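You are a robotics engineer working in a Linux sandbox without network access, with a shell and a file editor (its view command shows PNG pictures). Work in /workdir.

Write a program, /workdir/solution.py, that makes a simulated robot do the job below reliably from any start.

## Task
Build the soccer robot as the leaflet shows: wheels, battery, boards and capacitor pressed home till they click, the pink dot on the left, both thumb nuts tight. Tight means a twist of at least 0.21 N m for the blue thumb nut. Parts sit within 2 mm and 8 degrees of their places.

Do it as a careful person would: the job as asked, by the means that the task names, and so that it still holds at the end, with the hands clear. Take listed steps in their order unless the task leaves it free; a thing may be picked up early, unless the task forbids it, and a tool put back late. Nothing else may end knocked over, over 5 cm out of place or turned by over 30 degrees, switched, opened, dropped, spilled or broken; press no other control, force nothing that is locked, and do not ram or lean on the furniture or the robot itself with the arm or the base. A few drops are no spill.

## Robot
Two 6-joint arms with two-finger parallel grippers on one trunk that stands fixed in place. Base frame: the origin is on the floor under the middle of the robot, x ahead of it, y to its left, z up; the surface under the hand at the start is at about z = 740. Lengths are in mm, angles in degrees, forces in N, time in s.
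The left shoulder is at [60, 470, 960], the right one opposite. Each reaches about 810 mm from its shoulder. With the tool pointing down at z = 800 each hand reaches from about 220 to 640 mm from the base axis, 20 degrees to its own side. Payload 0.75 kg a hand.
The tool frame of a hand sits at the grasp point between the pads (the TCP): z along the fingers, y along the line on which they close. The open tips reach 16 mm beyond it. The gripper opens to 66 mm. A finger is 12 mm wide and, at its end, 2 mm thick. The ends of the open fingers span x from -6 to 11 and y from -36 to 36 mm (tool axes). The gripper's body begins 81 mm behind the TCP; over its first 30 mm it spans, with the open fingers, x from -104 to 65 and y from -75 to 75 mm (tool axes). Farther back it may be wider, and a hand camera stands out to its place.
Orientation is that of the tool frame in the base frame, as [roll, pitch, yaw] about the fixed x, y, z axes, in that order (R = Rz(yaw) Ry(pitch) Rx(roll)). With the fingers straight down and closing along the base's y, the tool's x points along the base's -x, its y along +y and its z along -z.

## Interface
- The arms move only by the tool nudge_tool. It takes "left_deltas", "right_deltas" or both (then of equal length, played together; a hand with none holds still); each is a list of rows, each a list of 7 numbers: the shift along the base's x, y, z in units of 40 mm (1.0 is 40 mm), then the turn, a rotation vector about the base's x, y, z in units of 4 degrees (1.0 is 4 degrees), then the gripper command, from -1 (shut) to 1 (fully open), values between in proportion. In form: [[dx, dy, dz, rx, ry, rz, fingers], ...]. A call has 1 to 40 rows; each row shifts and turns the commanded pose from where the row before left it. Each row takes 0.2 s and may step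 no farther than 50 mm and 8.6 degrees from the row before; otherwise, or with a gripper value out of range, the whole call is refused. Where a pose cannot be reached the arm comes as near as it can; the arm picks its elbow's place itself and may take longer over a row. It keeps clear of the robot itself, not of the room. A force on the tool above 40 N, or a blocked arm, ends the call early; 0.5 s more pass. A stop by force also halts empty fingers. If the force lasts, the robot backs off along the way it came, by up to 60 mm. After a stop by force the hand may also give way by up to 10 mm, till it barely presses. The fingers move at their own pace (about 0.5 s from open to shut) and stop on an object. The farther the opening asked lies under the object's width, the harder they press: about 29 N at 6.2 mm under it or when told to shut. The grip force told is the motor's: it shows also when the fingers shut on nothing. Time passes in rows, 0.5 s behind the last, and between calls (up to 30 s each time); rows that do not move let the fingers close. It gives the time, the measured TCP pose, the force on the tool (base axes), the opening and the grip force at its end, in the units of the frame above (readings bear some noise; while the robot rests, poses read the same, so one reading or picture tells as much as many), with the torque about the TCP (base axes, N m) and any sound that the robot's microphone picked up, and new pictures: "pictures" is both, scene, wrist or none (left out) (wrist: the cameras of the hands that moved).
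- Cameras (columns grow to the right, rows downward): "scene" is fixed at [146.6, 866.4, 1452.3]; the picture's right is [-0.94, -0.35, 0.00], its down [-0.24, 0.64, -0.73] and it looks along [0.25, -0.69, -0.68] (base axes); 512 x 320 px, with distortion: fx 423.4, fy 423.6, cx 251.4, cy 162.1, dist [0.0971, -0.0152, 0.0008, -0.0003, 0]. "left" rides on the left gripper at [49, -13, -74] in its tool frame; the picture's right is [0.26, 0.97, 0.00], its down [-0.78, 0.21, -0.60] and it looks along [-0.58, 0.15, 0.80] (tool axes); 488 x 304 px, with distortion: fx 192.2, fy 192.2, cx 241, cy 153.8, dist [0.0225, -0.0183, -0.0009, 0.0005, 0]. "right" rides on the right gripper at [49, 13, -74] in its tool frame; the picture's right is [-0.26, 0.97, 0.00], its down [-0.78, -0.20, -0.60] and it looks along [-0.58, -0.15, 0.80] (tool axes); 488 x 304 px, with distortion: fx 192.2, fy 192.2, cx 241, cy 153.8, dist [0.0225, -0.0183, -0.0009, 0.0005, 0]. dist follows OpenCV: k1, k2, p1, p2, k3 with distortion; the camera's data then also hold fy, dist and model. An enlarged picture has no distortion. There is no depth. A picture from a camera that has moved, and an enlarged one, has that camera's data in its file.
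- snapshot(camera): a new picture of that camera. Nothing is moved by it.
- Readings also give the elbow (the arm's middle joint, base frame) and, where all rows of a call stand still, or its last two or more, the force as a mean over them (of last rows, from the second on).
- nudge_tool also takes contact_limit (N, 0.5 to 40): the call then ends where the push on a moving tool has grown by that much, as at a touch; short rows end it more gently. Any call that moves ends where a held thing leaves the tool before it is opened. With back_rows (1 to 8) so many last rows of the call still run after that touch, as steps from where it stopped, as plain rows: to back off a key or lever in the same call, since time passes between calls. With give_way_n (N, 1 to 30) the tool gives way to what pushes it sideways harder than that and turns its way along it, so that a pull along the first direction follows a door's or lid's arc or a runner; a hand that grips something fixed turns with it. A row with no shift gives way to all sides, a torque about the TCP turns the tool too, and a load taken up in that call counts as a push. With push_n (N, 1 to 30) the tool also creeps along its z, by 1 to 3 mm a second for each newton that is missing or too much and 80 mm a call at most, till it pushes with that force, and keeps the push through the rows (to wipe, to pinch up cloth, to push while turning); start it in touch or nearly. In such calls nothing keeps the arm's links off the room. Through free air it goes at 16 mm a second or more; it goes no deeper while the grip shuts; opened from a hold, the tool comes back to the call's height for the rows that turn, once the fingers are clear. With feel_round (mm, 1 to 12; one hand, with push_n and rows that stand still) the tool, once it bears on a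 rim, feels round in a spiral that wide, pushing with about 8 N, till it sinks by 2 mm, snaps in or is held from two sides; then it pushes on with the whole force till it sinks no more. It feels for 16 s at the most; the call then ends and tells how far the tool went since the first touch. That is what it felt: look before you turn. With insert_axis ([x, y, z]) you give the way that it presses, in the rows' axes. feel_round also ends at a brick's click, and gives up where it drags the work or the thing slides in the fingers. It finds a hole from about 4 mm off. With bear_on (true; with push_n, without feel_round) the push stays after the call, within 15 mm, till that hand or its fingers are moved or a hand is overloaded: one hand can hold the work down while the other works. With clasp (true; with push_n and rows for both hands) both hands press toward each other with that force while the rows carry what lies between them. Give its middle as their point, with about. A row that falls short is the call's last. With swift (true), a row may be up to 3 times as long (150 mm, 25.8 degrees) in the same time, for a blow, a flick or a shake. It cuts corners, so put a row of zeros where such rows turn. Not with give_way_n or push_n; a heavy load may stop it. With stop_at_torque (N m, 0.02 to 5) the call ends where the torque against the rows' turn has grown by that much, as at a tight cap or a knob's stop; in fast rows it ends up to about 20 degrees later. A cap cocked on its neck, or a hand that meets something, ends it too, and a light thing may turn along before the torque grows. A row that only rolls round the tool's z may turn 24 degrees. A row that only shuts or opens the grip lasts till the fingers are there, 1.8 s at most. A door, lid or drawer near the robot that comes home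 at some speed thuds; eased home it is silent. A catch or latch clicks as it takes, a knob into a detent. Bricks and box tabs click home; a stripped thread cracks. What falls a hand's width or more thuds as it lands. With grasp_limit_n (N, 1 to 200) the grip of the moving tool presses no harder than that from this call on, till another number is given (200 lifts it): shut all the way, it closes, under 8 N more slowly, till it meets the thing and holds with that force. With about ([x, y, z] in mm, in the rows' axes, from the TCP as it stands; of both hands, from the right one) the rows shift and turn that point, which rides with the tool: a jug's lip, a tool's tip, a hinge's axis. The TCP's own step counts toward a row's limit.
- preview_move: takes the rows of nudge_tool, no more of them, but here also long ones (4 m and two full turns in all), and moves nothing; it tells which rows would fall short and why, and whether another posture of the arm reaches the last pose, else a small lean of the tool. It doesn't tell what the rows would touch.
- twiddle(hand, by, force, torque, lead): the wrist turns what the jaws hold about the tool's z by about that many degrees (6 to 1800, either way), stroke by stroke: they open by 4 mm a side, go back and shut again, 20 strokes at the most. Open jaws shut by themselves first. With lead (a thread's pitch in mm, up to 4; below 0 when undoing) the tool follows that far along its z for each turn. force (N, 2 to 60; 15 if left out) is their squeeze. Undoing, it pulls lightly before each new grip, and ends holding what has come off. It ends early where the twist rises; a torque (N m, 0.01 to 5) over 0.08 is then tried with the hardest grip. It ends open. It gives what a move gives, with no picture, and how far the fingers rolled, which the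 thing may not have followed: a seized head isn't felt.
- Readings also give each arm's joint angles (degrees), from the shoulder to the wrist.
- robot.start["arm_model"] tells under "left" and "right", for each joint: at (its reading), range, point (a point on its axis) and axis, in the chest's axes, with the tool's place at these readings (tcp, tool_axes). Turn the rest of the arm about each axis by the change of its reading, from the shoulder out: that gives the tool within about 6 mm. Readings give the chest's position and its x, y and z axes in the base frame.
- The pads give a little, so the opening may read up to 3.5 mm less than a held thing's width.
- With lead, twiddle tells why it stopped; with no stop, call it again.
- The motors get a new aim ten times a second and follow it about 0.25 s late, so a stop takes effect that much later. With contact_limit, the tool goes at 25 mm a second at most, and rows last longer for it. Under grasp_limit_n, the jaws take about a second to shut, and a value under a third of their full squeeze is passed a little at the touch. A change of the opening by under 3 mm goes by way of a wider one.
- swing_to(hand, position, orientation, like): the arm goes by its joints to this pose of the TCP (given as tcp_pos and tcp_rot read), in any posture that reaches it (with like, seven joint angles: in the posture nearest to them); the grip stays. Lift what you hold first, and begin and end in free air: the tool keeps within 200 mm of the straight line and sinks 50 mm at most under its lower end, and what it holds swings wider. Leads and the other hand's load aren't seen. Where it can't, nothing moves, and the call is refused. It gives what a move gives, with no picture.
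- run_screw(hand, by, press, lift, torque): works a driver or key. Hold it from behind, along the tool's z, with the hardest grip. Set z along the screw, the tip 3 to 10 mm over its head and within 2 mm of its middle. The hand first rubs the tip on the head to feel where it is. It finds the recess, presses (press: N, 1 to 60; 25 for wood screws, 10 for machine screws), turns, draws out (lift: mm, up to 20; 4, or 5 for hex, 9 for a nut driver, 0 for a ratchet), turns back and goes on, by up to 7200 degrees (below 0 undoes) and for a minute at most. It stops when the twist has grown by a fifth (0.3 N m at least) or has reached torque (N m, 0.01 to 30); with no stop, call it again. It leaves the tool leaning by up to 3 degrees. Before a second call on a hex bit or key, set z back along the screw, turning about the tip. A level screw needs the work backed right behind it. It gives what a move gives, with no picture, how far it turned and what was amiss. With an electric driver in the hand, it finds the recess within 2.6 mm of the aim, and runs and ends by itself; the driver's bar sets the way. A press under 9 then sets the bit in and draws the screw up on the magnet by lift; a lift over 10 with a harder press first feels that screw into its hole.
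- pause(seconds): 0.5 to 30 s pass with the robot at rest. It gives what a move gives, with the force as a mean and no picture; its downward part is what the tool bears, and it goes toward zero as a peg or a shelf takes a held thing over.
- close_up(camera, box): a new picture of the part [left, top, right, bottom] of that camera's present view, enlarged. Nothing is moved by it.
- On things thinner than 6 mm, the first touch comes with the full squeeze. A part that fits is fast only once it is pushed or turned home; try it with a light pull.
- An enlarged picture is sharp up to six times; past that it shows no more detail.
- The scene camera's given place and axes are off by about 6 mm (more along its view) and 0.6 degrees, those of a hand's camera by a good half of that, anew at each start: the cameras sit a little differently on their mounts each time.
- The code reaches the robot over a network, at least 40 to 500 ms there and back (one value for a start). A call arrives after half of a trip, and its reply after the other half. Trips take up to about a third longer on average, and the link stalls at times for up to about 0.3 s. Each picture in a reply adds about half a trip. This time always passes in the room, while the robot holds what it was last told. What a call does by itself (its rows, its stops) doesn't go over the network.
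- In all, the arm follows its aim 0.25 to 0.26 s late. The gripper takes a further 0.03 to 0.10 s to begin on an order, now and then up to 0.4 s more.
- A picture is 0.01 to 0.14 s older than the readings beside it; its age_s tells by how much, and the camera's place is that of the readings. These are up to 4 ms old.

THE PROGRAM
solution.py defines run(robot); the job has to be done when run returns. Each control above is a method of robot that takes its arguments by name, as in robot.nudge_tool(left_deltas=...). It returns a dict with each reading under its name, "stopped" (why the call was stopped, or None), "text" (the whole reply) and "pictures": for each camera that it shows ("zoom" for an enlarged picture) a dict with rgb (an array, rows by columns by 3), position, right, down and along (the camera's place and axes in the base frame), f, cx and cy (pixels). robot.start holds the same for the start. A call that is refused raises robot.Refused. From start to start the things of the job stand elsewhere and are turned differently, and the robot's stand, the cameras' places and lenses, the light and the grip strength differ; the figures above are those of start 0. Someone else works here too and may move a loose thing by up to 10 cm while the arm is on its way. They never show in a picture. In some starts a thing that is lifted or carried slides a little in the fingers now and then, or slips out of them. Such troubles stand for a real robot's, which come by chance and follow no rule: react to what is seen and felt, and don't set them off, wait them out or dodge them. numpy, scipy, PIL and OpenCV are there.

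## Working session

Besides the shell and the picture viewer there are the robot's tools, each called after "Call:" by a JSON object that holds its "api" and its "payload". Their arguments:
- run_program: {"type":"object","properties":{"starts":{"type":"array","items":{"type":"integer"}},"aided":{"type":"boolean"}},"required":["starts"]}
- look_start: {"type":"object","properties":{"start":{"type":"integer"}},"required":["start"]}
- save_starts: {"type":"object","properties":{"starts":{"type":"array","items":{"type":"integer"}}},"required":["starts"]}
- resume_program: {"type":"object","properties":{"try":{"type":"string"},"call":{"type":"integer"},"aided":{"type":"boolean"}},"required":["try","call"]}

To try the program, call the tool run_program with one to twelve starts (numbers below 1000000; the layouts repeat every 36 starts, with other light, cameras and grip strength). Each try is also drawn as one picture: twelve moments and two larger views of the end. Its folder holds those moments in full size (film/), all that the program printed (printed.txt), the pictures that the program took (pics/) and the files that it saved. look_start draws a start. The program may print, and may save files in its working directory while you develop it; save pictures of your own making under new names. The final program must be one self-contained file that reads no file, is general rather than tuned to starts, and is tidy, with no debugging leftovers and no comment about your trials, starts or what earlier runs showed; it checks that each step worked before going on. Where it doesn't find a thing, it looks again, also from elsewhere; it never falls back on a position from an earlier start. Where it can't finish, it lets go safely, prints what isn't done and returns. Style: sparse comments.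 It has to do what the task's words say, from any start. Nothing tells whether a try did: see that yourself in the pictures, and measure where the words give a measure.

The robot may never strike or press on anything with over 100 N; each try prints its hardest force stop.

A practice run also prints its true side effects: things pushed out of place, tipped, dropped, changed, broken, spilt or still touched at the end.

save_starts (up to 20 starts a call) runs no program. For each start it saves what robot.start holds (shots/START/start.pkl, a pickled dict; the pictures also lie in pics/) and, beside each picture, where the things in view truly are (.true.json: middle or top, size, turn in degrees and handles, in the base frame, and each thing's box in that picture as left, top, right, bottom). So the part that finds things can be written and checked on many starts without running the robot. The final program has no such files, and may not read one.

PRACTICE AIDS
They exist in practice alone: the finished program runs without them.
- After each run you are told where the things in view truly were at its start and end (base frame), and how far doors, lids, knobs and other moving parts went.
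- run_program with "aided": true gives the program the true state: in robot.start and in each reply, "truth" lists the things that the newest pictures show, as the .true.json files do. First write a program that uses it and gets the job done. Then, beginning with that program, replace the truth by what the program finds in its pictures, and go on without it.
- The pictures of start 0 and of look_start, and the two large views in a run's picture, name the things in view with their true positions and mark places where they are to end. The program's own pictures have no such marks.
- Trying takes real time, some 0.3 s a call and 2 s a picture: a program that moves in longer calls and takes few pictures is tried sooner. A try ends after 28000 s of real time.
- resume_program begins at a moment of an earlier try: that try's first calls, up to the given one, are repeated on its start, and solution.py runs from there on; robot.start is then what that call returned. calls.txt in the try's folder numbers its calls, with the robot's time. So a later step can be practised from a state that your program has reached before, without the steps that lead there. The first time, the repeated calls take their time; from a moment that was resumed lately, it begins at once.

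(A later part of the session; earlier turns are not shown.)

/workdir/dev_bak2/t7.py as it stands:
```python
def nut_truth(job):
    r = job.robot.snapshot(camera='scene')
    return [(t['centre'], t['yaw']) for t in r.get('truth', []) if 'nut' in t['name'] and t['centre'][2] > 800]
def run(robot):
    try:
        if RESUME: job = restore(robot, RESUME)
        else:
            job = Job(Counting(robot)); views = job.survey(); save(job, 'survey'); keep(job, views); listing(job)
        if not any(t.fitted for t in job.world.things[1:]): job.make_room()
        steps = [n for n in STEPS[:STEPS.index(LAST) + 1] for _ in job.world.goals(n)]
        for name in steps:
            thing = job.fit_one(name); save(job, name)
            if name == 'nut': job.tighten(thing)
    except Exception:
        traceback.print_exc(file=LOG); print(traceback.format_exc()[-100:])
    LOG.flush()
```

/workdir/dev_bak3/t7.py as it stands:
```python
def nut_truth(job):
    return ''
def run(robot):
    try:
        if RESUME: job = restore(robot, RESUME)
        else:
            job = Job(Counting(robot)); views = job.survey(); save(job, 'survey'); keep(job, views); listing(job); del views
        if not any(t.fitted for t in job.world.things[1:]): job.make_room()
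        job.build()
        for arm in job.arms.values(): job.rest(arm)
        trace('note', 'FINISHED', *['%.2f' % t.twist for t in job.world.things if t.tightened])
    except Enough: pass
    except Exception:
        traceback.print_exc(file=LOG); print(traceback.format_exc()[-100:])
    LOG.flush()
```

```bash
cd /workdir; cat dev/find.py; cat dev/t7.py
```

```text
# ---------------------------------------------------------------- finding things in wide pictures

TINTS = ('other', 'table', 'yellow', 'orange', 'red', 'green', 'blue', 'pink', 'pale', 'dark', 'finger')


def tints(view):
    """The rough colour of each pixel, judged beside the colour of the table."""
    if not hasattr(view, 'tint'):
        uv = np.mgrid[:view.size[1], :view.size[0]][::-1].transpose(1, 2, 0)
        fingers = np.isfinite(render(view, [(fingers_shape(round(view.width, 1)), view.tool)], uv[::4, ::4].reshape(-1, 2))[0])
        fingers = cv2.dilate(cv2.resize(fingers.reshape(uv[::4, ::4].shape[:2]).astype(np.uint8), view.size), np.ones((13, 13))) > 0
        x, y, _ = landing(view, uv[::4, ::4], TABLE).transpose(2, 0, 1)
        top = view.smooth(1.)[::4, ::4][(np.abs(x - 470) < 170) & (np.abs(y) < 480) & ~fingers[::4, ::4]] + 4
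        top = top[top[:, 1] > 0.6 * np.percentile(top[:, 1], 60)] if len(top) > 300 else COLOURS[:1, :3]
        blueness = top[:, 2] / top[:, 0]
        table = np.median(top[np.abs(np.log(blueness / np.percentile(blueness, 75))) < 0.08], 0)
        view.rgb = (view.rgb * (COLOURS[0, :3] / table)).clip(0, 255).astype(np.uint8)
        View.smooth.cache_clear()
        r, g, b = np.log(view.smooth(1.) + 8).transpose(2, 0, 1)
        rules = {'table': (np.abs(b - r - 0.38) < 0.17) & (np.abs(g - r - 0.17) < 0.1) & (g > 4.1) & (g < 5.2),
                 'yellow': (g - b > 0.2) & (r - g > -0.12) & (r - g < 0.42) & (r > 4),
                 'orange': (r - g >= 0.42) & (g - b > 0.2), 'red': (r - g > 0.25) & (np.abs(g - b) <= 0.2) & (r - b > 0.15),
                 'green': (g - r > 0.25) & (g - b > 0.05), 'blue': (b - r > 0.62) & (b - g > 0.3),
                 'pink': (r - g > 0.35) & (b - g > 0.25), 'pale': (r > 5.05) & (np.abs(b - r) < 0.2) & (np.abs(g - r) < 0.15),
                 'dark': np.maximum(r, b) < 4.1, 'finger': fingers}
        view.tint = np.zeros(r.shape, np.uint8)
        for name in ('dark', *(n for n in rules if n != 'dark')):
            view.tint[rules[name]] = TINTS.index(name)
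    return view.tint


# For each kind: how many there are, the height of its usual stand, and its telltale patches (tint, a tint beside it,
# least and most area in mm2, the patch's middle).
MARKS = {'deck': (1, 14, [('yellow', 'green', 30, 300, (5, -42.5, 8)), ('green', 'green', 3000, 30000, (8, 0, 0))]),
         'bar': (1, 10, [('pink', 'dark', 200, 900, (0, 34, 8)), ('dark', 'dark', 3500, 10000, (0, 0, 4))]),
         'wheel': (4, 0, [('yellow', 'yellow', 700, 3500, (0, 0, 8))]), 'battery': (1, 0, [('orange', 'orange', 400, 5000, (0, 0, 15))]),
         'nut': (2, 0, [('blue', 'blue', 200, 1100, (0, 0, 11))]), 'solenoid': (1, 0, [('red', 'red', 30, 1500, (-31, 0, 14))]),
         'motor': (4, 0, [('yellow', 'yellow', 20, 650, (0, 0, 17))]), 'red': (1, 3, [('red', 'red', 25, 2400, (0, 0, 36))]),
         'blue': (1, 3, [('blue', 'blue', 15, 1700, (0, 0, 36))]),
         'spacer': (2, 0, [('pale', 'pale', 70, 400, (0, 0, 40)), ('pale', 'pale', 150, 1000, (0, 0, 20))]),
         'capacitor': (1, 2, [('dark', 'dark', 25, 1600, (0, 0, 32)), ('pale', 'dark', 60, 400, (0, 0, 45))])}
# Where the upper face bears screws or lettering that the other faces lack, and the tint round them.
BADGES = {'wheel': (np.c_[polygon(6.5, 36), np.full(36, 14)], 'yellow'),
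          'battery': (np.mgrid[-9:10:3, -24:25:3, 26:27].reshape(3, -1).T, 'orange')}
LID = np.c_[polygon(7, 12), np.full(12, CAN.hi[2])]
AXIAL = ('motor', 'spacer', 'nut', 'capacitor')


def landing(view, uv, height):
    rays, eye = view.rays(uv), view.T[:3, 3]
    return eye + rays * ((height - eye[2]) / np.minimum(rays[..., 2], -1e-3))[..., None]


def lookup(view, image, P, outside):
    uv = view.project(P)
    x, y = np.clip(uv, 0, view.size - 1).round().astype(int).T
    return np.where(view.inside(uv, 0), image[y, x], outside)


def tinted(view, P, *names):
    """Which points show one of these tints; those outside the picture count as behind a finger."""
    return np.isin(lookup(view, tints(view), P, TINTS.index('finger')), [TINTS.index(n) for n in names])


def in_reach(P):
    return (P[..., 0] > 170) & (np.hypot(P[..., 0] - 60, np.abs(P[..., 1]) - 470) < 800) & (np.abs(P[..., 1]) < 680)


def covered(view, things):
    """For the pixels that these things hide, and a narrow rim, how far off their far side is; 0 elsewhere."""
    far = np.zeros(view.size[::-1], np.float32)
    for t in things:
        P = apply(t.T, t.kind.points)
        uv = view.project(P)
        inside = view.inside(uv, 0)
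        np.maximum.at(far, tuple(uv[inside].round().astype(int).T[::-1]), np.linalg.norm(P[inside] - view.T[:3, 3], axis=1))
    return cv2.dilate(far, cv2.getStructuringElement(cv2.MORPH_ELLIPSE, (11, 11)))


def patches(view, hidden, tint, beside, least, most):
    near = cv2.dilate((tints(view) == TINTS.index(beside)).astype(np.uint8), np.ones((21, 21)))
    mask = cv2.morphologyEx(near * ((tints(view) == TINTS.index(tint)) & ~hidden), cv2.MORPH_CLOSE, np.ones((3, 3)))
    _, _, stats, uv = cv2.connectedComponentsWithStats(mask)
    rays, P = view.rays(uv[1:]), landing(view, uv[1:], TABLE + 20)
    area = stats[1:, 4] * (((P - view.T[:3, 3]) @ view.T[:3, 2]) / view.f) ** 2 * (rays @ view.T[:3, 2]) / np.sqrt(np.maximum(-rays[:, 2], .1))
    return uv[1:][(area > least) & (area < most) & (rays[:, 2] < -0.5) & in_reach(P)]


def neighbours(view, things, p):
    """The fingers, and the things that stand near the line of sight to p."""
    way = unit(p - view.T[:3, 3])
    return [(fingers_shape(round(view.width, 1)), view.tool)] + [
        (t.kind.shape, t.T) for t in things if np.linalg.norm(np.cross(t.centre - p, way)) < t.kind.shape.radius + 70]


def showing(views, p, first=None):
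    """The pictures in which the point is not behind a finger, the nearest first."""
    ring = p + np.c_[polygon(14, 6), np.zeros(6)]
    clear = [v for v in views if v is first or tinted(v, ring, 'finger').sum() < 2 and unit(p - v.T[:3, 3])[2] < -0.45]
    return sorted(clear, key=lambda v: np.linalg.norm(p - v.T[:3, 3]) / v.f * (v is not first))


def badge(view, kind, T):
    """How much the marks on the upper face speak for this pose."""
    if kind.name not in BADGES or T[2, 2] < 0.8:
        return 0
    points, tint = BADGES[kind.name]
    red, _, blue = view.at(view.project(apply(T, points)), 0.5).T
    return 25 * np.clip(((blue > 0.55 * red).mean() - 0.1) / 0.08, -1, 1) * (not tinted(view, apply(T, points), 'finger').any())


def looks(kind, T):
    """The shape to look for; the turn of a standing capacitor's plug is told later."""
    return CAN if kind.name == 'capacitor' and T[2, 2] > 0.9 else kind.shape


def confirm(views, things, kind, T, slack):
    """Follow a guess through the pictures that show it. Gives the pose, the share of edges found and their weight."""
    shape, cov, places, tally, bonus, caps = looks(kind, T), spread(slack), [], [], 0, []
    for view in views:
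        others = neighbours(view, things, apply(T, shape.mid))
        found, share, tight = fit([view], shape, T, others, cov, 4.5 + shape.radius / 25 * (not tally))
        total = Edges(view, shape, found, others).weight.sum()
        if total > 10:
            tally.append((share, total))
            if share > 0.45:
                T, cov = found, tight + spread((2, 2, 1.5, .5, .5, 1))
                places.append(apply(T, shape.mid))
                bonus += badge(view, kind, T)
                caps.append(shape is CAN and tinted(view, apply(T, LID), 'pale').mean() > 0.7)
        if len(tally) == 1 and share < 0.4:
            break
    if not places:
        return T, 0., 0.
    share, total = np.array(tally).T
    surety = (share @ total + 0.3 * 15) / (total.sum() + 15) - 0.12 * (len(tally) < 2) + 0.12 * np.mean(caps)
    return pose(np.mean(places, 0) - places[-1]) @ T, surety, (share - 0.45) @ total + bonus


def explain(views, things, kind, view, uv, anchor, supports):
    """The pose of a part of this kind that best explains a patch, as confirm gives it."""
    guesses, shape = [], kind.shape
    for rest in kind.rests:
        axial = abs(rest[2, 2]) > 0.9 and kind.name in AXIAL
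        for yaw in (0, 7.5, 15) if kind.name == 'wheel' else range(0, 1 if axial else 360, 10 if shape.radius > 60 else 15):
            T = spin(Z, yaw) @ rest
            for height in supports:
                p = landing(view, uv, height + apply(T, anchor)[2])
                U = pose(p - apply(T, anchor)) @ T
                pixel = np.linalg.norm(p - view.T[:3, 3]) / view.f
                e = Edges(view, looks(kind, U), U, neighbours(view, (), p), max(3., shape.radius / pixel / 14), 100)
                shift, score = e.shift(U, (10 + shape.radius / 6) / pixel)
                guesses.append((score, pose(landing(view, uv + shift, p[2]) - p) @ U))
    best, tried = (None, 0., -np.inf), []
    for _, T in sorted(guesses, key=lambda g: -g[0]):
        if len(tried) < 5 and all(np.linalg.norm(misfit(kind, T, U)[3:]) > 25 or abs(T[2, 3] - U[2, 3]) > 14 or T[2, 2] * U[2, 2] < -0.5 for U in tried):
            tried.append(T)
            tilt = 6 if kind.name == 'deck' else 3
            found = confirm(showing(views, apply(T, shape.mid), view)[:4], things, kind, T, (5, 5, 6, tilt, tilt, 8))
            best = max(best, found, key=lambda f: f[2])
    return best


def settled(kind, T):
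    """The pose put flat on the table if it nearly is, and how far it may be off."""
    for rest in kind.rests:
        level = nudged(T, np.r_[0, 0, 0, np.degrees(np.cross(T[:3, :3] @ rest[2, :3], Z))], apply(T, kind.shape.mid))
        if kind.name in AXIAL and abs(rest[2, 2]) < 0.5:
            level = nudged(T, np.r_[0, 0, 0, np.degrees(np.cross(T[:3, 2], unit(T[:3, 2] * (1, 1, 0))))], apply(T, kind.shape.mid))
        elif level[2, :3] @ rest[2, :3] < 0.99:
            continue
        sink = TABLE + apply(rest, kind.shape.mid)[2] - apply(T, kind.shape.mid)[2]
        if np.linalg.norm(rotvec(level @ inv(T))) < 4 and sink > -2.5 and kind.name not in SOCKETS:
            return pose(Z * sink) @ level, (4, 4, 1.5, .5, .5, 5)
    return T, (4, 4, 3, 3, 3, 5)


def clashes(kind, T, thing):
    """Whether a part at T would take up the room of this thing."""
    centre, core = apply(T, kind.shape.mid), 0.3 * (kind.shape.hi - kind.shape.lo).min()
    return np.linalg.norm(centre - thing.centre) < 12 or np.linalg.norm(apply(thing.T, thing.kind.points) - centre, axis=1).min() < core


def detect(views, things, name, wanted, anywhere=False, fresh=None, most=60):
    """Up to so many parts of a kind that the known things (the chassis first) do not account for, starting from the fresh views."""
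    kind, found, seeds = KINDS[name], [], []
    _, stand, marks = MARKS[name]
    for view in fresh or views:
        hidden = covered(view, [t for t in things if not (anywhere and t.fitted)]) > 0
        for k, (*patch, anchor) in enumerate(marks):
            for uv in patches(view, hidden, *patch):
                p = landing(view, uv, TABLE + 20)
                seeds.append((np.linalg.norm(p - view.T[:3, 3]) + 1000 * k, view, uv, anchor, p))
    for _, view, uv, anchor, p in sorted(seeds, key=lambda s: s[0])[:most]:
        sure = [T for T, share, _ in found if share > 0.68]
        if len(sure) >= wanted:
            break
        if any(np.linalg.norm(view.project(apply(T, kind.shape.mid)) - uv) < kind.shape.radius for T in sure):
            continue
        supports = [TABLE + stand, *[TABLE] * bool(anywhere and stand > 8)]
        if anywhere and np.linalg.norm((landing(view, uv, things[0].T[2, 3] + 30) - things[0].centre)[:2]) < 110:
            supports += [things[0].T[2, 3] + h for h in (2, 20, 36, 56, 76)]
        T, share, weight = explain(views, things, kind, view, uv, anchor, supports)
        trace('seed', name, p, share, weight)
        if share > 0.52 and not any(clashes(kind, T, t) for t in things[1:]):
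            rivals = [f for f in found if np.linalg.norm(apply(f[0], kind.shape.mid) - apply(T, kind.shape.mid)) < 17]
            found = [f for f in found if not any(f is r for r in rivals)] + [max([*rivals, (T, share, weight)], key=lambda f: f[2])]
    return [Thing(kind, *settled(kind, T), share) for T, share, _ in sorted(found, key=lambda f: -f[1])[:wanted]]


def keyed(views, things, T):
    """The capacitor's pose with its turn told by its plug and by the lettering over its key."""
    shape, turns = KINDS['capacitor'].shape, np.arange(0, 360, 3)
    label = np.mgrid[-10.9:-10:1, -5.5:5.6:0.25, 29.5:32.6:0.5].reshape(3, -1).T
    score = np.zeros(len(turns))
    for view in views:
        others = neighbours(view, things, apply(T, shape.mid))
        U, share, _ = fit([view], CAN, T, others, (4, 4, 3, 1, 1, 1), 4, 6)
        U = nudged(U, np.r_[0, 0, 0, -U[:3, 2] * (rotvec(U @ inv(T)) @ U[:3, 2])], U[:3, 3])
        grey = view.smooth(0.7).mean(2)
        size = int(2 * view.f / np.linalg.norm(U[:3, 3] - view.T[:3, 3])) | 1
        ink = cv2.morphologyEx(grey, cv2.MORPH_TOPHAT, np.ones((size, size))) > 22
        for k, a in enumerate(turns if share > 0.4 else ()):
            W = U @ spin(Z, a)
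            e = Edges(view, shape, W, others)
            if len(e.P):
                *_, offset, quality = e.search(W, 3., 1.)
                score[k] += (e.weight * (((quality > 0.2) & (np.abs(offset) < 1.6)) - 0.45))[e.P[:, 2] < 11.9].sum()
            facing = np.clip(3 * (unit(view.T[:3, 3] - apply(W, label[0])) @ -W[:3, 0] - 0.2), 0, 1)
            score[k] += facing * 60 * (lookup(view, ink, apply(W, label), False).mean() - 0.12)
    score = score + (np.roll(score, 1) + np.roll(score, -1)) / 2
    k = score.argmax()
    a, b, c = np.roll(score, 1 - k)[:3]
    trace('note', 'keyed', turns[k], b, score[np.abs((turns - turns[k] + 180) % 360 - 180) > 25].max())
    return T @ spin(Z, turns[k] + 1.5 * (a - c) / min(a - 2 * b + c, -1e-6))


def spot_chassis(views):
    """The picture that shows the chassis best and its pose there, for arms whose errors are not known yet."""
    kind, seeds, best = KINDS['chassis'], [], (None, None, 0.5)
    grid = np.mgrid[200:800:6, -500:500:6, TABLE + PLATE:TABLE + PLATE + 1].transpose(1, 2, 3, 0)[:, :, 0]
    r = 6 * np.hypot(*np.mgrid[-24:25, -24:25])
    for view in views:
        plate, table = (tinted(view, grid.reshape(-1, 3), *names).reshape(grid.shape[:2]) * 1. for names in (('other', 'pale', 'dark'), ('table',)))
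        disc, ring = (cv2.filter2D(a, -1, k / k.sum(), borderType=cv2.BORDER_CONSTANT) for a, k in ((plate, r < 80), (table, (r > 105) & (r < 140))))
        score = disc ** 4 * ring
        seeds.append((score.max(), view, grid.reshape(-1, 3)[score.argmax()]))
    for _, view, p in sorted(seeds, key=lambda s: -s[0]):
        T, share, _ = explain([view], (), kind, view, view.project(p), (5, 0, 0), [TABLE + PLATE - 4])
        best = max(best, (view, T, share), key=lambda b: b[2])
        if share > 0.6:
            break
    return best[:2]


def carve(views, things):
    """Points on whatever stands on the table besides these things, and places where the table is bare."""
    grid = np.mgrid[170:900:6, -700:700:6, TABLE:TABLE + 1].transpose(1, 2, 3, 0)[:, :, 0]
    P = grid.reshape(-1, 3)
    bare = np.any([tinted(v, P, 'table') for v in views], 0).reshape(grid.shape[:2]).astype(np.uint8)
    _, labels, stats, _ = cv2.connectedComponentsWithStats(cv2.erode(bare, np.ones((3, 3))))
    top = cv2.fillConvexPoly(0 * bare, cv2.convexHull(cv2.findNonZero((labels == 1 + stats[1:, 4].argmax()).astype(np.uint8))), 1)
    standing = (cv2.erode(top, np.ones((3, 3))) > 0).ravel() & in_reach(P) & ~np.all([tinted(v, P, 'finger') for v in views], 0)
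    clear = [cv2.erode(np.where(tints(v) == TINTS.index('table'), 1e4, covered(v, things) + 3), np.ones((3, 3))) for v in views]
    layers = []
    for z in range(3, 220, 6):
        Q = P[standing] + z * Z
        standing[standing] = ~np.any([lookup(v, far, Q, 0) > np.linalg.norm(Q - v.T[:3, 3], axis=1) for v, far in zip(views, clear)], 0)
        standing = cv2.morphologyEx(standing.reshape(bare.shape).astype(np.uint8), cv2.MORPH_OPEN, np.ones((2, 1))).ravel() & standing > 0
        layers.append(standing.reshape(bare.shape).astype(np.uint8))
    shells = [P[(layer > cv2.erode(above, np.ones((3, 3)))).ravel()] + (3 + 6 * k) * Z for k, (layer, above) in enumerate(zip(layers, layers[1:] + [0 * bare]))]
    return np.vstack(shells), grid[::2, ::2][cv2.erode(bare & top, np.ones((9, 9)))[::2, ::2] > 0][:, :2]
def nut_truth(job):
    return ''
def run(robot):
    job = restore(robot, RESUME) if RESUME else Job(Counting(robot))
    try:
        if not RESUME: job.work()
        else:
            if not any(t.fitted for t in job.world.things[1:]): job.make_room()
            job.build()
    except Enough: LOG.flush(); return
    except Exception as e:
        traceback.print_exc(file=LOG); print(traceback.format_exc()[-100:])
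        if not isinstance(e, Trouble):
            with suppress(OSError): open('/tmp/crash_%d' % time.time_ns(), 'w').close()
    with suppress(Enough):
        left = job.finish(); print(left, 'troubles', len(TROUBLES))
        trace('note', 'FINISHED', left, *['%.2f' % t.twist for t in job.world.things if t.tightened])
    LOG.flush()
```

```bash
cd /workdir; cat dev/plan.py
```

```text
# ---------------------------------------------------------------- choosing grips, handovers and ways

SIDES = ('left', 'right')
OTHER = {'left': 'right', 'right': 'left'}
STANDOFF = 50.
BODY = np.array([(x, y, z) for x, z in ((168, 770), (168, 795), (168, 820), (160, 840), (140, 848), (115, 848)) for y in range(-400, 401, 16)] +
                [(*p, z) for s in SIDES for p in polygon(100, 24) + SHOULDER[s][:2] for z in range(740, 900, 30)])
Hold = namedtuple('Hold', 'cost side grip width part')
Goal = namedtuple('Goal', 'T way stroke final', defaults=[True])
Way = namedtuple('Way', 'cost thing hold goal taker')
NO_HOLD, NO_WAY = Hold(np.inf, *[None] * 4), Way(np.inf, *[None] * 4)
# At the edge of reach a part may be taken askew, or left a little off its seat and pressed home afterwards.
OFF_PICK = [((0, 0, 0, 0, 0, a), 3 + abs(a) / 5) for a in (12, -12, 24, -24)] + [
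    ((0, 0, abs(a) / 4, x * a, y * a, 0), 4 + abs(a) / 4) for a in (10, -10, 18, -18) for x, y in polygon(1, 8)[:4]]
OFF_GOAL = {'motor': [((0, 0, up, 0, 0, 0), 1 + up / 2) for up in (3, 6, 9, 12)],
            **{name: [((0, 0, 0, 0, 0, a), 3 + abs(a)) for a in (2, -2, 4, -4, 6, -6)] for name in ('red', 'blue')}}


@lru_cache(None)
def palm(side):
    s, eye = Shape(), -13 if side == 'left' else 13
    for box in ((-25, 25, -78, 78, -101, -67), (17, 68, eye - 14, eye + 14, -95, -64), (-113, -17, -27, 27, -139, -89),
                (-39, 43, -39, 39, -240, -98)):
        s.box(*box, 'finger')
    return s.done()


@lru_cache(None)
def gripper(side, width, play=0, margin=3.5):
    """The room that a hand takes at this opening and up to play less, with a margin behind the fingers."""
    s = Shape()
    for k in (1, -1):
        s.hull(finger_points(width, k) + finger_points(width - play, k), 'finger')
        s.box(-29, 34, k * ((width - play) / 2 + 3), k * (width / 2 + 27 + margin), -86, -41, 'finger')
    for corners in palm(side).corners:
        s.hull(corners, 'finger')
    s.done()
    points = s.outline(s.mid, 3.)[0]
    s.points = np.vstack([s.tips, points[points[:, 2] > -15], thin(points, 14)])
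    return s


def opened(width, extra=14):
    return int(min(66, width + extra))


def clearance(shape, T, points):
    p = T[:3, :3].T @ points.T - (T[:3, 3] @ T[:3, :3] + shape.mid)[:, None]
    p = p[:, (np.abs(p) < (shape.hi - shape.mid + 12)[:, None]).all(0)]
    return min(12., shape.gaps(p.T + shape.mid).min()) if p.size else 12.


def limb_gap(side, q, points):
    """Distance of the points from the forearm and the upper arm."""
    joints, gap = chain(side, q)[0], np.inf
    for a, b in ((joints[1], joints[2]), (joints[2], joints[4])):
        s = np.clip((points - a) @ (b - a) / ((b - a) @ (b - a)), 0, 1)
        gap = min(gap, np.linalg.norm(points - a - s[:, None] * (b - a), axis=1).min(initial=np.inf) - 45)
    return gap


def arms_gap(a, qa, b, qb, hands=True):
    gap = np.inf
    for (s, q), (t, r) in (((a, qa), (b, qb)), ((b, qb), (a, qa))):
        hand = apply(fk(s, q), gripper(s, 66).points)
        joints = chain(s, q)[0]
        gap = min(gap, limb_gap(t, r, hand), limb_gap(t, r, np.linspace(joints[2], joints[4], 8)) - 45)
        if hands:
            gap = min(gap, 3 * clearance(gripper(t, 66), fk(t, r), hand) - 6)
    return gap


def strain(q):
    """How awkward each posture is; infinite near the end of a joint's travel or a singular wrist."""
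    head, lift, elbow, roll, pitch, spin_ = np.moveaxis(q, -1, 0)
    ok = (elbow > 21) & (elbow < 150) & (lift < 68.6) & (lift > -45) & (np.abs(head) < 110) & (np.abs(roll) < 155)
    ok &= (pitch > 8) & (pitch < 118) & (np.abs(spin_) < 165)
    over = np.maximum([44 - elbow, 34 - pitch, np.abs(roll) - 90, np.abs(spin_) - 135, elbow - 125, lift - 60], 0)
    return np.where(ok, np.tensordot(1 / np.square([13., 14, 60, 30, 15, 6]), over ** 2, 1), np.inf)


def raised(side, q, lift, draw):
    """The first three joint angles with the wrist lifted and drawn toward the shoulder."""
    wrist = chain(side, q)[0][4] - SHOULDER[side]
    wrist += Z * lift - unit(wrist * (1, 1, 0)) * min(draw, np.hypot(*wrist[:2]) - 220)
    wrist[:2] *= min(1, np.sqrt(595 ** 2 - wrist[2] ** 2) / np.hypot(*wrist[:2]))
    return ik(side, pose(SHOULDER[side] + wrist + HAND * Z))[:3]


def back(G, distance):
    return G @ pose((0, 0, -distance))


class Station:
    """The ways in which one hand can take a part where it lies, or put it on its goal."""

    def __init__(self, world, side, thing, goal=None, hold=None, askew=False, stride=1, away=None):
        kind = thing.kind
        self.side, self.goal, self.cache, self.least = side, goal, {}, (1.8 if goal else 1.2) if hold is None else 0.5
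        self.grips, self.widths, costs = (kind.grips, kind.widths, kind.costs) if hold is None else (
            hold.grip[None], [hold.width], np.zeros(1))
        T = thing.T if goal is None else goal.T
        changes = [((0,) * 6, 0), *((OFF_GOAL.get(kind.name, ()) if goal else () if kind.round else OFF_PICK) if askew else ())]
        self.parts = np.vstack([nudged(T, np.array(c, float), apply(T, kind.shape.mid)) @ kind.same[::stride] for c, _ in changes])
        self.G = G = self.parts @ self.grips[:, None]
        costs = costs[:, None] + np.repeat([extra for _, extra in changes], len(kind.same[::stride]))
        for failed in (h.grip for h in thing.failed if h.side == side):
            costs[(np.abs(self.grips - failed)[:, :3] / (9, .4, .3, 12)).max((1, 2)) < 1] += 5
        way, stroke = thing.exit if goal is None else goal[1:3]
        self.path = [G, back(G, 20), back(G, STANDOFF if goal is None else 30), pose(way * stroke / 2) @ G, pose(way * (stroke + (21 if goal else 8))) @ G]
        postures = [ik(side, self.path[k]) for k in (0, 2, 4)]
        cost = np.max([strain(q) for q in postures], 0) + costs
        cost[np.ptp(postures, axis=0).max(-1) > 70] = np.inf
        along = np.degrees(np.arccos(np.clip(-G[..., :3, 2] @ way, -1, 1)))
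        sight = np.degrees(np.arccos(np.clip(G[..., 2, :3] @ (0.55, 0, -0.83), -1, 1)))
        cost += (along / 45) ** 2 * (1 if goal else 0.5) + (np.maximum(sight - 45, 0) / 30) ** 2
        for width in set(self.widths):
            k = np.equal(self.widths, width)
            low = (G[k][..., 2, :3] @ gripper(side, opened(width)).tips.T).min(-1) + G[k][..., 2, 3] - TABLE
            cost[k] += np.where(low < (1.2 if hold is None else -0.5), np.inf, np.maximum(3 - low, 0) / 2)
        self.rough = cost
        self.bound = cost.min(1)
        self.room = lambda: world.near(away or thing, T, goal is None)
        self.margins = (3.5, 0) if askew and goal else (3.5,)

    def crowding(self, g, s, margin):
        hand = gripper(self.side, opened(self.widths[g])) if self.goal is None else gripper(self.side, opened(self.widths[g], 5), 6, margin)
        if callable(self.room):
            self.room = self.room()
        solid, vague, tall = self.room
        gap, doubt = 12., 12.
        for k, poses in enumerate(self.path[:3] if self.goal is None else self.path):
            gap = min(gap, clearance(hand, poses[g, s], solid))
            if gap < self.least:
                return np.inf
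            doubt = min(doubt, clearance(hand, poses[g, s], vague))
        doubt = min(doubt, limb_gap(self.side, ik(self.side, self.G[g, s]), tall))
        return max(4.5 - gap, 0) * 0.7 + max(5 - doubt, 0) * 1.2

    def best(self, g):
        if g not in self.cache:
            cost, which = np.inf, 0
            for margin, s in itertools.product(self.margins, np.argsort(self.rough[g])[:24]):
                rough = self.rough[g, s] + 6 * (margin == 0)
                if rough < cost:
                    cost, which = min((cost, which), (rough + self.crowding(g, s, margin), s))
            self.cache[g] = Hold(cost, self.side, self.grips[g], self.widths[g], self.parts[which])
        return self.cache[g]

    def holds(self, most=120):
        found = []
        for g in np.argsort(self.bound):
            if len(found) >= most or not np.isfinite(self.bound[g]):
                break
            if np.isfinite(self.best(g).cost):
                found.append(self.best(g))
        return sorted(found, key=lambda h: h.cost)


def direct(pick, place, limit=np.inf):
    """The best grip that serves both stations, with the cost of both."""
    found = NO_HOLD
    bound = pick.bound + place.bound
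    for g in np.argsort(bound):
        if bound[g] >= min(found.cost, limit):
            break
        if np.isfinite(place.best(g).cost) and pick.best(g).cost + place.best(g).cost < found.cost:
            found = pick.best(g)._replace(cost=pick.best(g).cost + place.best(g).cost)
    return found


def hands_gap(giver, taker):
    """Room between two hands on one part, also while the one comes and the other goes."""
    a, b = gripper(giver.side, opened(giver.width, 9)), gripper(taker.side, opened(taker.width))
    gap = 12.
    for out, in_ in ((0, 0), (0, 12), (12, 0), (0, 30), (30, 0)):
        T = inv(back(giver.grip, out)) @ back(taker.grip, in_)
        gap = min(gap, clearance(b, T, a.points))
        if gap < 2.5:
            break
        gap = min(gap, clearance(a, inv(T), b.points))
    return gap


TURNS = np.array([pose(R=R) for R in Rot.random(2500, random_state=1).as_matrix()])


def meeting(world, kind, giver, taker, check=False):
    """Cost and pose of the part at which both hands reach it best."""
    T = np.vstack([pose(world.meeting_point + (dx, 0, 0)) @ TURNS @ pose(-kind.shape.mid) for dx in (0, 50)])
    cost = np.repeat([0, 0.5], len(TURNS))
    for h in (giver, taker):
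        G = T @ h.grip
        q, far = ik(h.side, G), ik(h.side, back(G, STANDOFF))
        cost = cost + np.maximum(strain(q), strain(far)) + (1 + G[:, 2, 2]) ** 2 + np.where(np.abs(q - far).max(1) > 50, np.inf, 0)
    solid = thin(np.vstack(world.around(world.meeting_point, 400, world.carried)), 8) if check else None
    for k in np.argsort(cost)[:25]:
        if not np.isfinite(cost[k]):
            break
        G = [T[k] @ h.grip for h in (giver, taker)]
        if arms_gap(giver.side, ik(giver.side, G[0]), taker.side, ik(taker.side, G[1]), False) > 15 and (not check or all(
                clearance(gripper(h.side, 66), back(g, d), solid) > 10 for h, g in zip((giver, taker), G) for d in (0, STANDOFF))):
            return cost[k], T[k]
    return np.inf, None


def handover(world, kind, givers, takers, limit=np.inf, enough=6):
    """The cheapest pair of holds between which the part can change hands: cost, giver, taker."""
    found, tried = (np.inf, None, None), 0
    turns = kind.same[::max(1, len(kind.same) // 20)]
    for cost, a, b in sorted(((a.cost + b.cost, a, b) for a in givers for b in takers if a.side != b.side), key=lambda c: c[0]):
        if cost + 5 >= min(found[0], limit) or tried >= enough:
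            break
        grips = [g for g in turns @ b.grip if g[:3, 2] @ a.grip[:3, 2] < 0.75]
        gaps = [hands_gap(a, b._replace(grip=g)) for g in grips]
        for k in np.argsort(gaps)[::-1][:3]:
            if gaps[k] >= 2.5:
                taker = b._replace(grip=grips[k])
                total = cost + 5 + max(8 - gaps[k], 0) * 0.6 + meeting(world, kind, a, taker)[0] / 2
                tried += np.isfinite(total)
                if total < found[0]:
                    found = total, a, taker
    return found


@lru_cache(None)
def free_holds(kind, side):
    """A spread of holds that a hand can take on the part in mid-air."""
    order = np.lexsort((np.random.default_rng(0).random(len(kind.costs)), kind.costs // 1.5))
    return [Hold(kind.costs[g], side, kind.grips[g], kind.widths[g], None) for g in order
            if clearance(gripper(side, opened(kind.widths[g])), kind.grips[g], kind.points) > 2.5]


def two_handovers(world, kind, starts, ends):
    found = np.inf, None, None
    for side in SIDES:
        first, last = ([h for h in holds if h.side != side][:25] for holds in (starts, ends))
        wins = 0
        for between in free_holds(kind, side)[:400] if first and last else ():
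            onward = handover(world, kind, [between._replace(cost=0)], last, enough=1)[0]
            if np.isfinite(onward):
                way = handover(world, kind, first, [between._replace(cost=between.cost + onward + 2)], enough=1)
                found = min(found, way, key=lambda w: w[0])
                wins += np.isfinite(way[0])
            if wins >= 5:
                break
    return found


def goals_of(name):
    """Where parts of a kind go in the chassis's frame, the way they come from and how far they slide."""
    def down(x, y, z, stroke):
        return Goal(pose((x, y, z)), Z, stroke)
    if name in ('motor', 'wheel'):
        u = 30 if name == 'motor' else 84.5
        frames = [spin(Z, a) @ spin(Y, 90, (u, 0, 14)) for a in CRADLES]
        return [Goal(T, Z, 18) if name == 'motor' else Goal(T, T[:3, 2], 10) for T in frames]
    if name in SOCKETS:
        return [down(*SOCKETS[name][:2], DECK_TOP, 9)]
    if name == 'spacer':
        return [down(x, y, DECK_TOP, ROD_TOP - DECK_TOP) for x, y in RODS]
    if name == 'nut':
        return [down(x, y, ROD_TOP - 10, 10) for x, y in RODS]
    return [{'solenoid': down(-48, 0, 0, 9), 'deck': down(0, 0, DECK_TOP, ROD_TOP - DECK_TOP + 4), 'battery': down(5, 0, DECK_TOP, 11),
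             'bar': down(5, 0, DECK_TOP + 40, ROD_TOP - DECK_TOP - 40)}[name]]


STEPS = ('solenoid', 'motor', 'wheel', 'deck', 'battery', 'capacitor', 'blue', 'red', 'spacer', 'bar', 'nut')


def misfit(kind, T, goal):
    """Shift of the part's middle and its turn from T to the goal, leaving out turns that change nothing."""
    shift = apply(goal, kind.shape.mid) - apply(T, kind.shape.mid)
    if kind.round:
        a, b = T[:3, 2], goal[:3, 2] * (np.sign(T[:3, 2] @ goal[:3, 2]) if kind.name == 'spacer' else 1)
        return np.r_[shift, unit(np.cross(a, b)) * np.degrees(np.arccos(np.clip(a @ b, -1, 1)))]
    return np.r_[shift, rotvec(goal[:3, :3] @ T[:3, :3].T)]


class Thing:
    def __init__(self, kind, T, slack=(4, 4, 1.5, .5, .5, 5), surety=1.):
        self.kind, self.T, self.slack, self.surety = kind, T, slack, surety
        self.fitted, self.studied, self.failed, self.exit = False, False, [], (Z, 37)
        self.twist, self.tightened = 0., False

    @property
    def centre(self):
        return apply(self.T, self.kind.shape.mid)


class World:
    """What is known of the table: the parts, and points on whatever else stands there."""

    def __init__(self):
        self.things, self.chassis, self.carried = [], None, None
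        self.clutter, self.bare = np.zeros((0, 3)), np.zeros((0, 2))
        self.meeting_point, self.last_seen, self.doubted = None, {}, {}

    def around(self, p, radius, without=None):
        solid = [apply(t.T, t.kind.points) for t in self.things if t is not without and np.linalg.norm(t.centre - p) < radius + 60]
        solid = np.vstack(solid + [BODY])
        return [P[np.linalg.norm(P - p, axis=1) < radius] for P in (solid, self.clutter)]

    def near(self, thing, T, counted):
        """Points on the parts round a part at T (with its own, if counted), on clutter, and on all that is tall."""
        p, size = apply(T, thing.kind.shape.mid), thing.kind.shape.radius
        solid, vague = self.around(p, 260 + size, thing)
        close = np.linalg.norm(solid - p, axis=1) < size + 22
        solid = np.vstack([solid[close], thin(solid[~close], 6), *[apply(T, thing.kind.points)] * counted])
        tall = np.vstack(self.around(p, 500, thing))
        return solid, vague, thin(tall[tall[:, 2] > TABLE + 50], 15)

    def goals(self, name):
        C = self.chassis.T
        taken = [t.centre for t in self.things if t.fitted and t.kind.name == name]
        goals = [Goal(C @ T, C[:3, :3] @ way, stroke) for T, way, stroke, _ in goals_of(name)]
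        return [g for g in goals if all(np.linalg.norm(apply(g.T, KINDS[name].shape.mid) - c) > 25 for c in taken)]

    def free_spots(self, thing, sides):
        """Up to two places on the table with room for the part, within easy reach of these arms."""
        points = thin(np.vstack(self.around(self.chassis.centre, 900, thing)), 6)
        room = cKDTree(points[:, :2]).query(self.bare)[0] - thing.kind.shape.radius
        far = np.max([np.linalg.norm(self.bare - SHOULDER[s][:2], axis=1) for s in sides], 0)
        cost = np.maximum(50 - room, 0) * 2.5 + np.maximum(np.abs(far - 400), 50) + np.where((room < 12) | (far > 660), np.inf, 0)
        spots = []
        while len(spots) < 2 and np.isfinite(cost.min()):
            spots.append(np.r_[self.bare[cost.argmin()], TABLE])
            cost[np.linalg.norm(self.bare - spots[-1][:2], axis=1) < 70] = np.inf
        return spots

    def lose(self, thing, p):
        self.things.remove(thing)
        self.last_seen[thing.kind.name], self.carried = p, None

    def missing(self, name):
        return len(goals_of(name)) - sum(t.kind.name == name for t in self.things)

    def loose(self, name):
        return [t for t in self.things if t.kind.name == name and not t.fitted]


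def by_cost(stations):
    return sorted((h for s in stations for h in s.holds()), key=lambda h: h.cost)


class InHand:
    """Stands in for a station where the part is held already."""

    def __init__(self, hold):
        self.hold, self.side, self.bound = hold._replace(cost=0.), hold.side, np.zeros(1)

    def best(self, g):
        return self.hold

    def holds(self):
        return [self.hold]


def by_table(world, thing, source, places, hold, limit):
    """The best way that sets the part down and takes it up anew."""
    best, kind = NO_WAY, thing.kind
    stride = 1 + len(kind.same) // 25
    for side in SIDES:
        ends = [p for p in places if p.side == side and p.holds(1)]
        floor = source.bound.min() + min([p.holds(1)[0].cost for p in ends], default=np.inf)
        for spot in world.free_spots(thing, {side, source.side}) if floor + 4 < limit else ():
            for rest, extra in kind.parkings:
                for yaw in range(0, 1 if kind.round and rest[2, 2] > 0.9 else 360, 20):
                    if floor + extra >= min(limit, best.cost):
                        break
                    parked = Thing(kind, spin(Z, yaw, spot) @ rest)
                    goal = Goal(parked.T, Z, 10, False)
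                    again = Station(world, side, parked, stride=stride, away=thing)
                    onward = min((direct(again, p, min(limit, best.cost) - extra) for p in ends), key=lambda h: h.cost).cost + extra
                    if np.isfinite(onward):
                        first = direct(source, Station(world, source.side, thing, goal, hold, stride=stride), min(limit, best.cost) - onward)
                        if first.cost + onward < best.cost:
                            best = Way(first.cost + onward, thing, first, goal, None)
    return best


def choose(world, things, goals, hold=None, parking=True):
    """The best next move for one of these parts, or for the one in the hand."""
    best, kind = NO_WAY, things[0].kind
    for askew in (False, True):
        sources = {t: [InHand(hold)] if hold else [Station(world, s, t, askew=askew) for s in SIDES] for t in things}
        places = [Station(world, s, things[0], goal, None, askew) for goal in goals for s in SIDES]
        for t in things:
            for source in sources[t]:
                for place in [Station(world, hold.side, t, goal, hold, askew) for goal in goals] if hold else places:
                    first = direct(source, place, best.cost) if place.side == source.side else NO_HOLD
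                    if first.cost < best.cost:
                        best = Way(first.cost, t, first, place.goal, None)
        for t in sorted(things, key=lambda t: min(s.bound.min() for s in sources[t])):
            for source in sources[t] if parking and best.cost > 8 else ():
                best = min(best, by_table(world, t, source, places, hold, best.cost), key=lambda w: w.cost)
            if best.cost > 8:
                starts, ends = by_cost(sources[t]), by_cost(places)
                cost, giver, taker = handover(world, kind, starts, ends, best.cost)
                if askew and min(cost, best.cost) > 25:
                    cost, giver, taker = min((cost, giver, taker), two_handovers(world, kind, starts, ends), key=lambda w: w[0])
                if cost < best.cost:
                    best = Way(cost, t, giver, None, taker)
            if np.isfinite(best.cost):
                break
        if best.cost < 15:
            break
    return best


def finished(world, *names):
    """The world as it will be with the parts of these kinds in their places."""
    future = copy(world)
    future.things = world.things + [Thing(KINDS[name], goal.T) for name in names for goal in world.goals(name)]
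    return future


def aside(world, thing):
    """The best way to set a part down where it is clear of the growing robot."""
    future = finished(world, 'motor', 'wheel', 'deck')
    places = [Station(world, s, thing, goal) for goal in world.goals(thing.kind.name) for s in SIDES]
    ways = (by_table(future, thing, Station(world, s, thing, askew=True), places, None, np.inf) for s in SIDES)
    return min(ways, key=lambda w: w.cost)


def set_down(world, thing, hold):
    """The easiest way to put the held part on the table, however it then lies."""
    ways = [NO_WAY]
    for spot in finished(world, 'motor', 'wheel').free_spots(thing, [hold.side]):
        for rest, yaw in itertools.product(thing.kind.rests, range(0, 360, 30)):
            goal = Goal(spin(Z, yaw, spot) @ rest, Z, 10, False)
            cost = Station(world, hold.side, thing, goal, hold, stride=1 + len(thing.kind.same) // 25).best(0).cost
            ways.append(Way(cost + 3 * (rest[2, 2] < 0.9), thing, hold, goal, None))
    best = min(ways, key=lambda w: w.cost)
    if best.thing is None:
        raise Trouble('there is no place to put the %s down' % thing.kind.name)
    return best


def hemmed_in(world):
    """The parts that the growing robot would run into or put out of reach."""
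    future = finished(world, 'motor', 'wheel', 'deck')
    future.things = [t for t in future.things if t.fitted or t not in world.things or t.kind.name not in STEPS[:4]]
    lanes = cKDTree(np.vstack([apply(pose(g.way * d) @ g.T, KINDS['wheel'].points) for g in world.goals('wheel') for d in (0, 15, 30, 45)]))
    near = [t for name in ('battery', 'capacitor', 'spacer', 'nut') for t in world.loose(name) if np.linalg.norm(t.centre - world.chassis.centre) < 230]
    return [t for t in near if lanes.query(apply(t.T, t.kind.points))[0].min() < 5 or choose(future, [t], world.goals(t.kind.name)).cost > 20]


def turning_stroke(world, nut, step=7.5):
    """The hand, its first pose in the nut's frame and the angle for the longest easy clockwise stroke about the nut."""
    centre, best = pose(nut.T[:3, 3] * (1, 1, 0) + Z * (world.chassis.T[2, 3] + NUT_SEAT + 1), world.chassis.T[:3, :3]), (np.inf,)
    solid, vague, _ = world.near(nut, centre, False)
    solid = np.vstack([solid[np.linalg.norm(solid - centre[:3, 3], axis=1) > 6], vague])
    spins = np.array([spin(Z, -a) for a in np.arange(0, 720, step)])
    for side in SIDES:
        for grip in nut.kind.grips[nut.kind.grips[:, 2, 2] < -0.55]:
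            G = centre @ spins @ grip
            q = ik(side, G)
            cost = np.maximum(strain(q), strain(ik(side, pose(Z * 30) @ G)))
            for k in np.flatnonzero(np.isfinite(cost[:48])):
                if clearance(gripper(side, 38), G[k], solid) < 1.5:
                    cost[k::48] = np.inf
            jump = np.abs(np.diff(q, axis=0)).max(1) > 25
            for n in (4, 6, 8, 10, 12, 16, 20, 24):
                for k in range(48):
                    total = cost[k:k + n + 1].max() + 60 / n + 4 * (1 + grip[2, 2]) + (np.inf if jump[k:k + n].any() else 0)
                    best = min(best, (total, side, spins[k] @ pose(-Z) @ grip, n * step), key=lambda b: b[0])
    if not np.isfinite(best[0]):
        raise Trouble('no hand can turn the nut')
    return best[1:]
```

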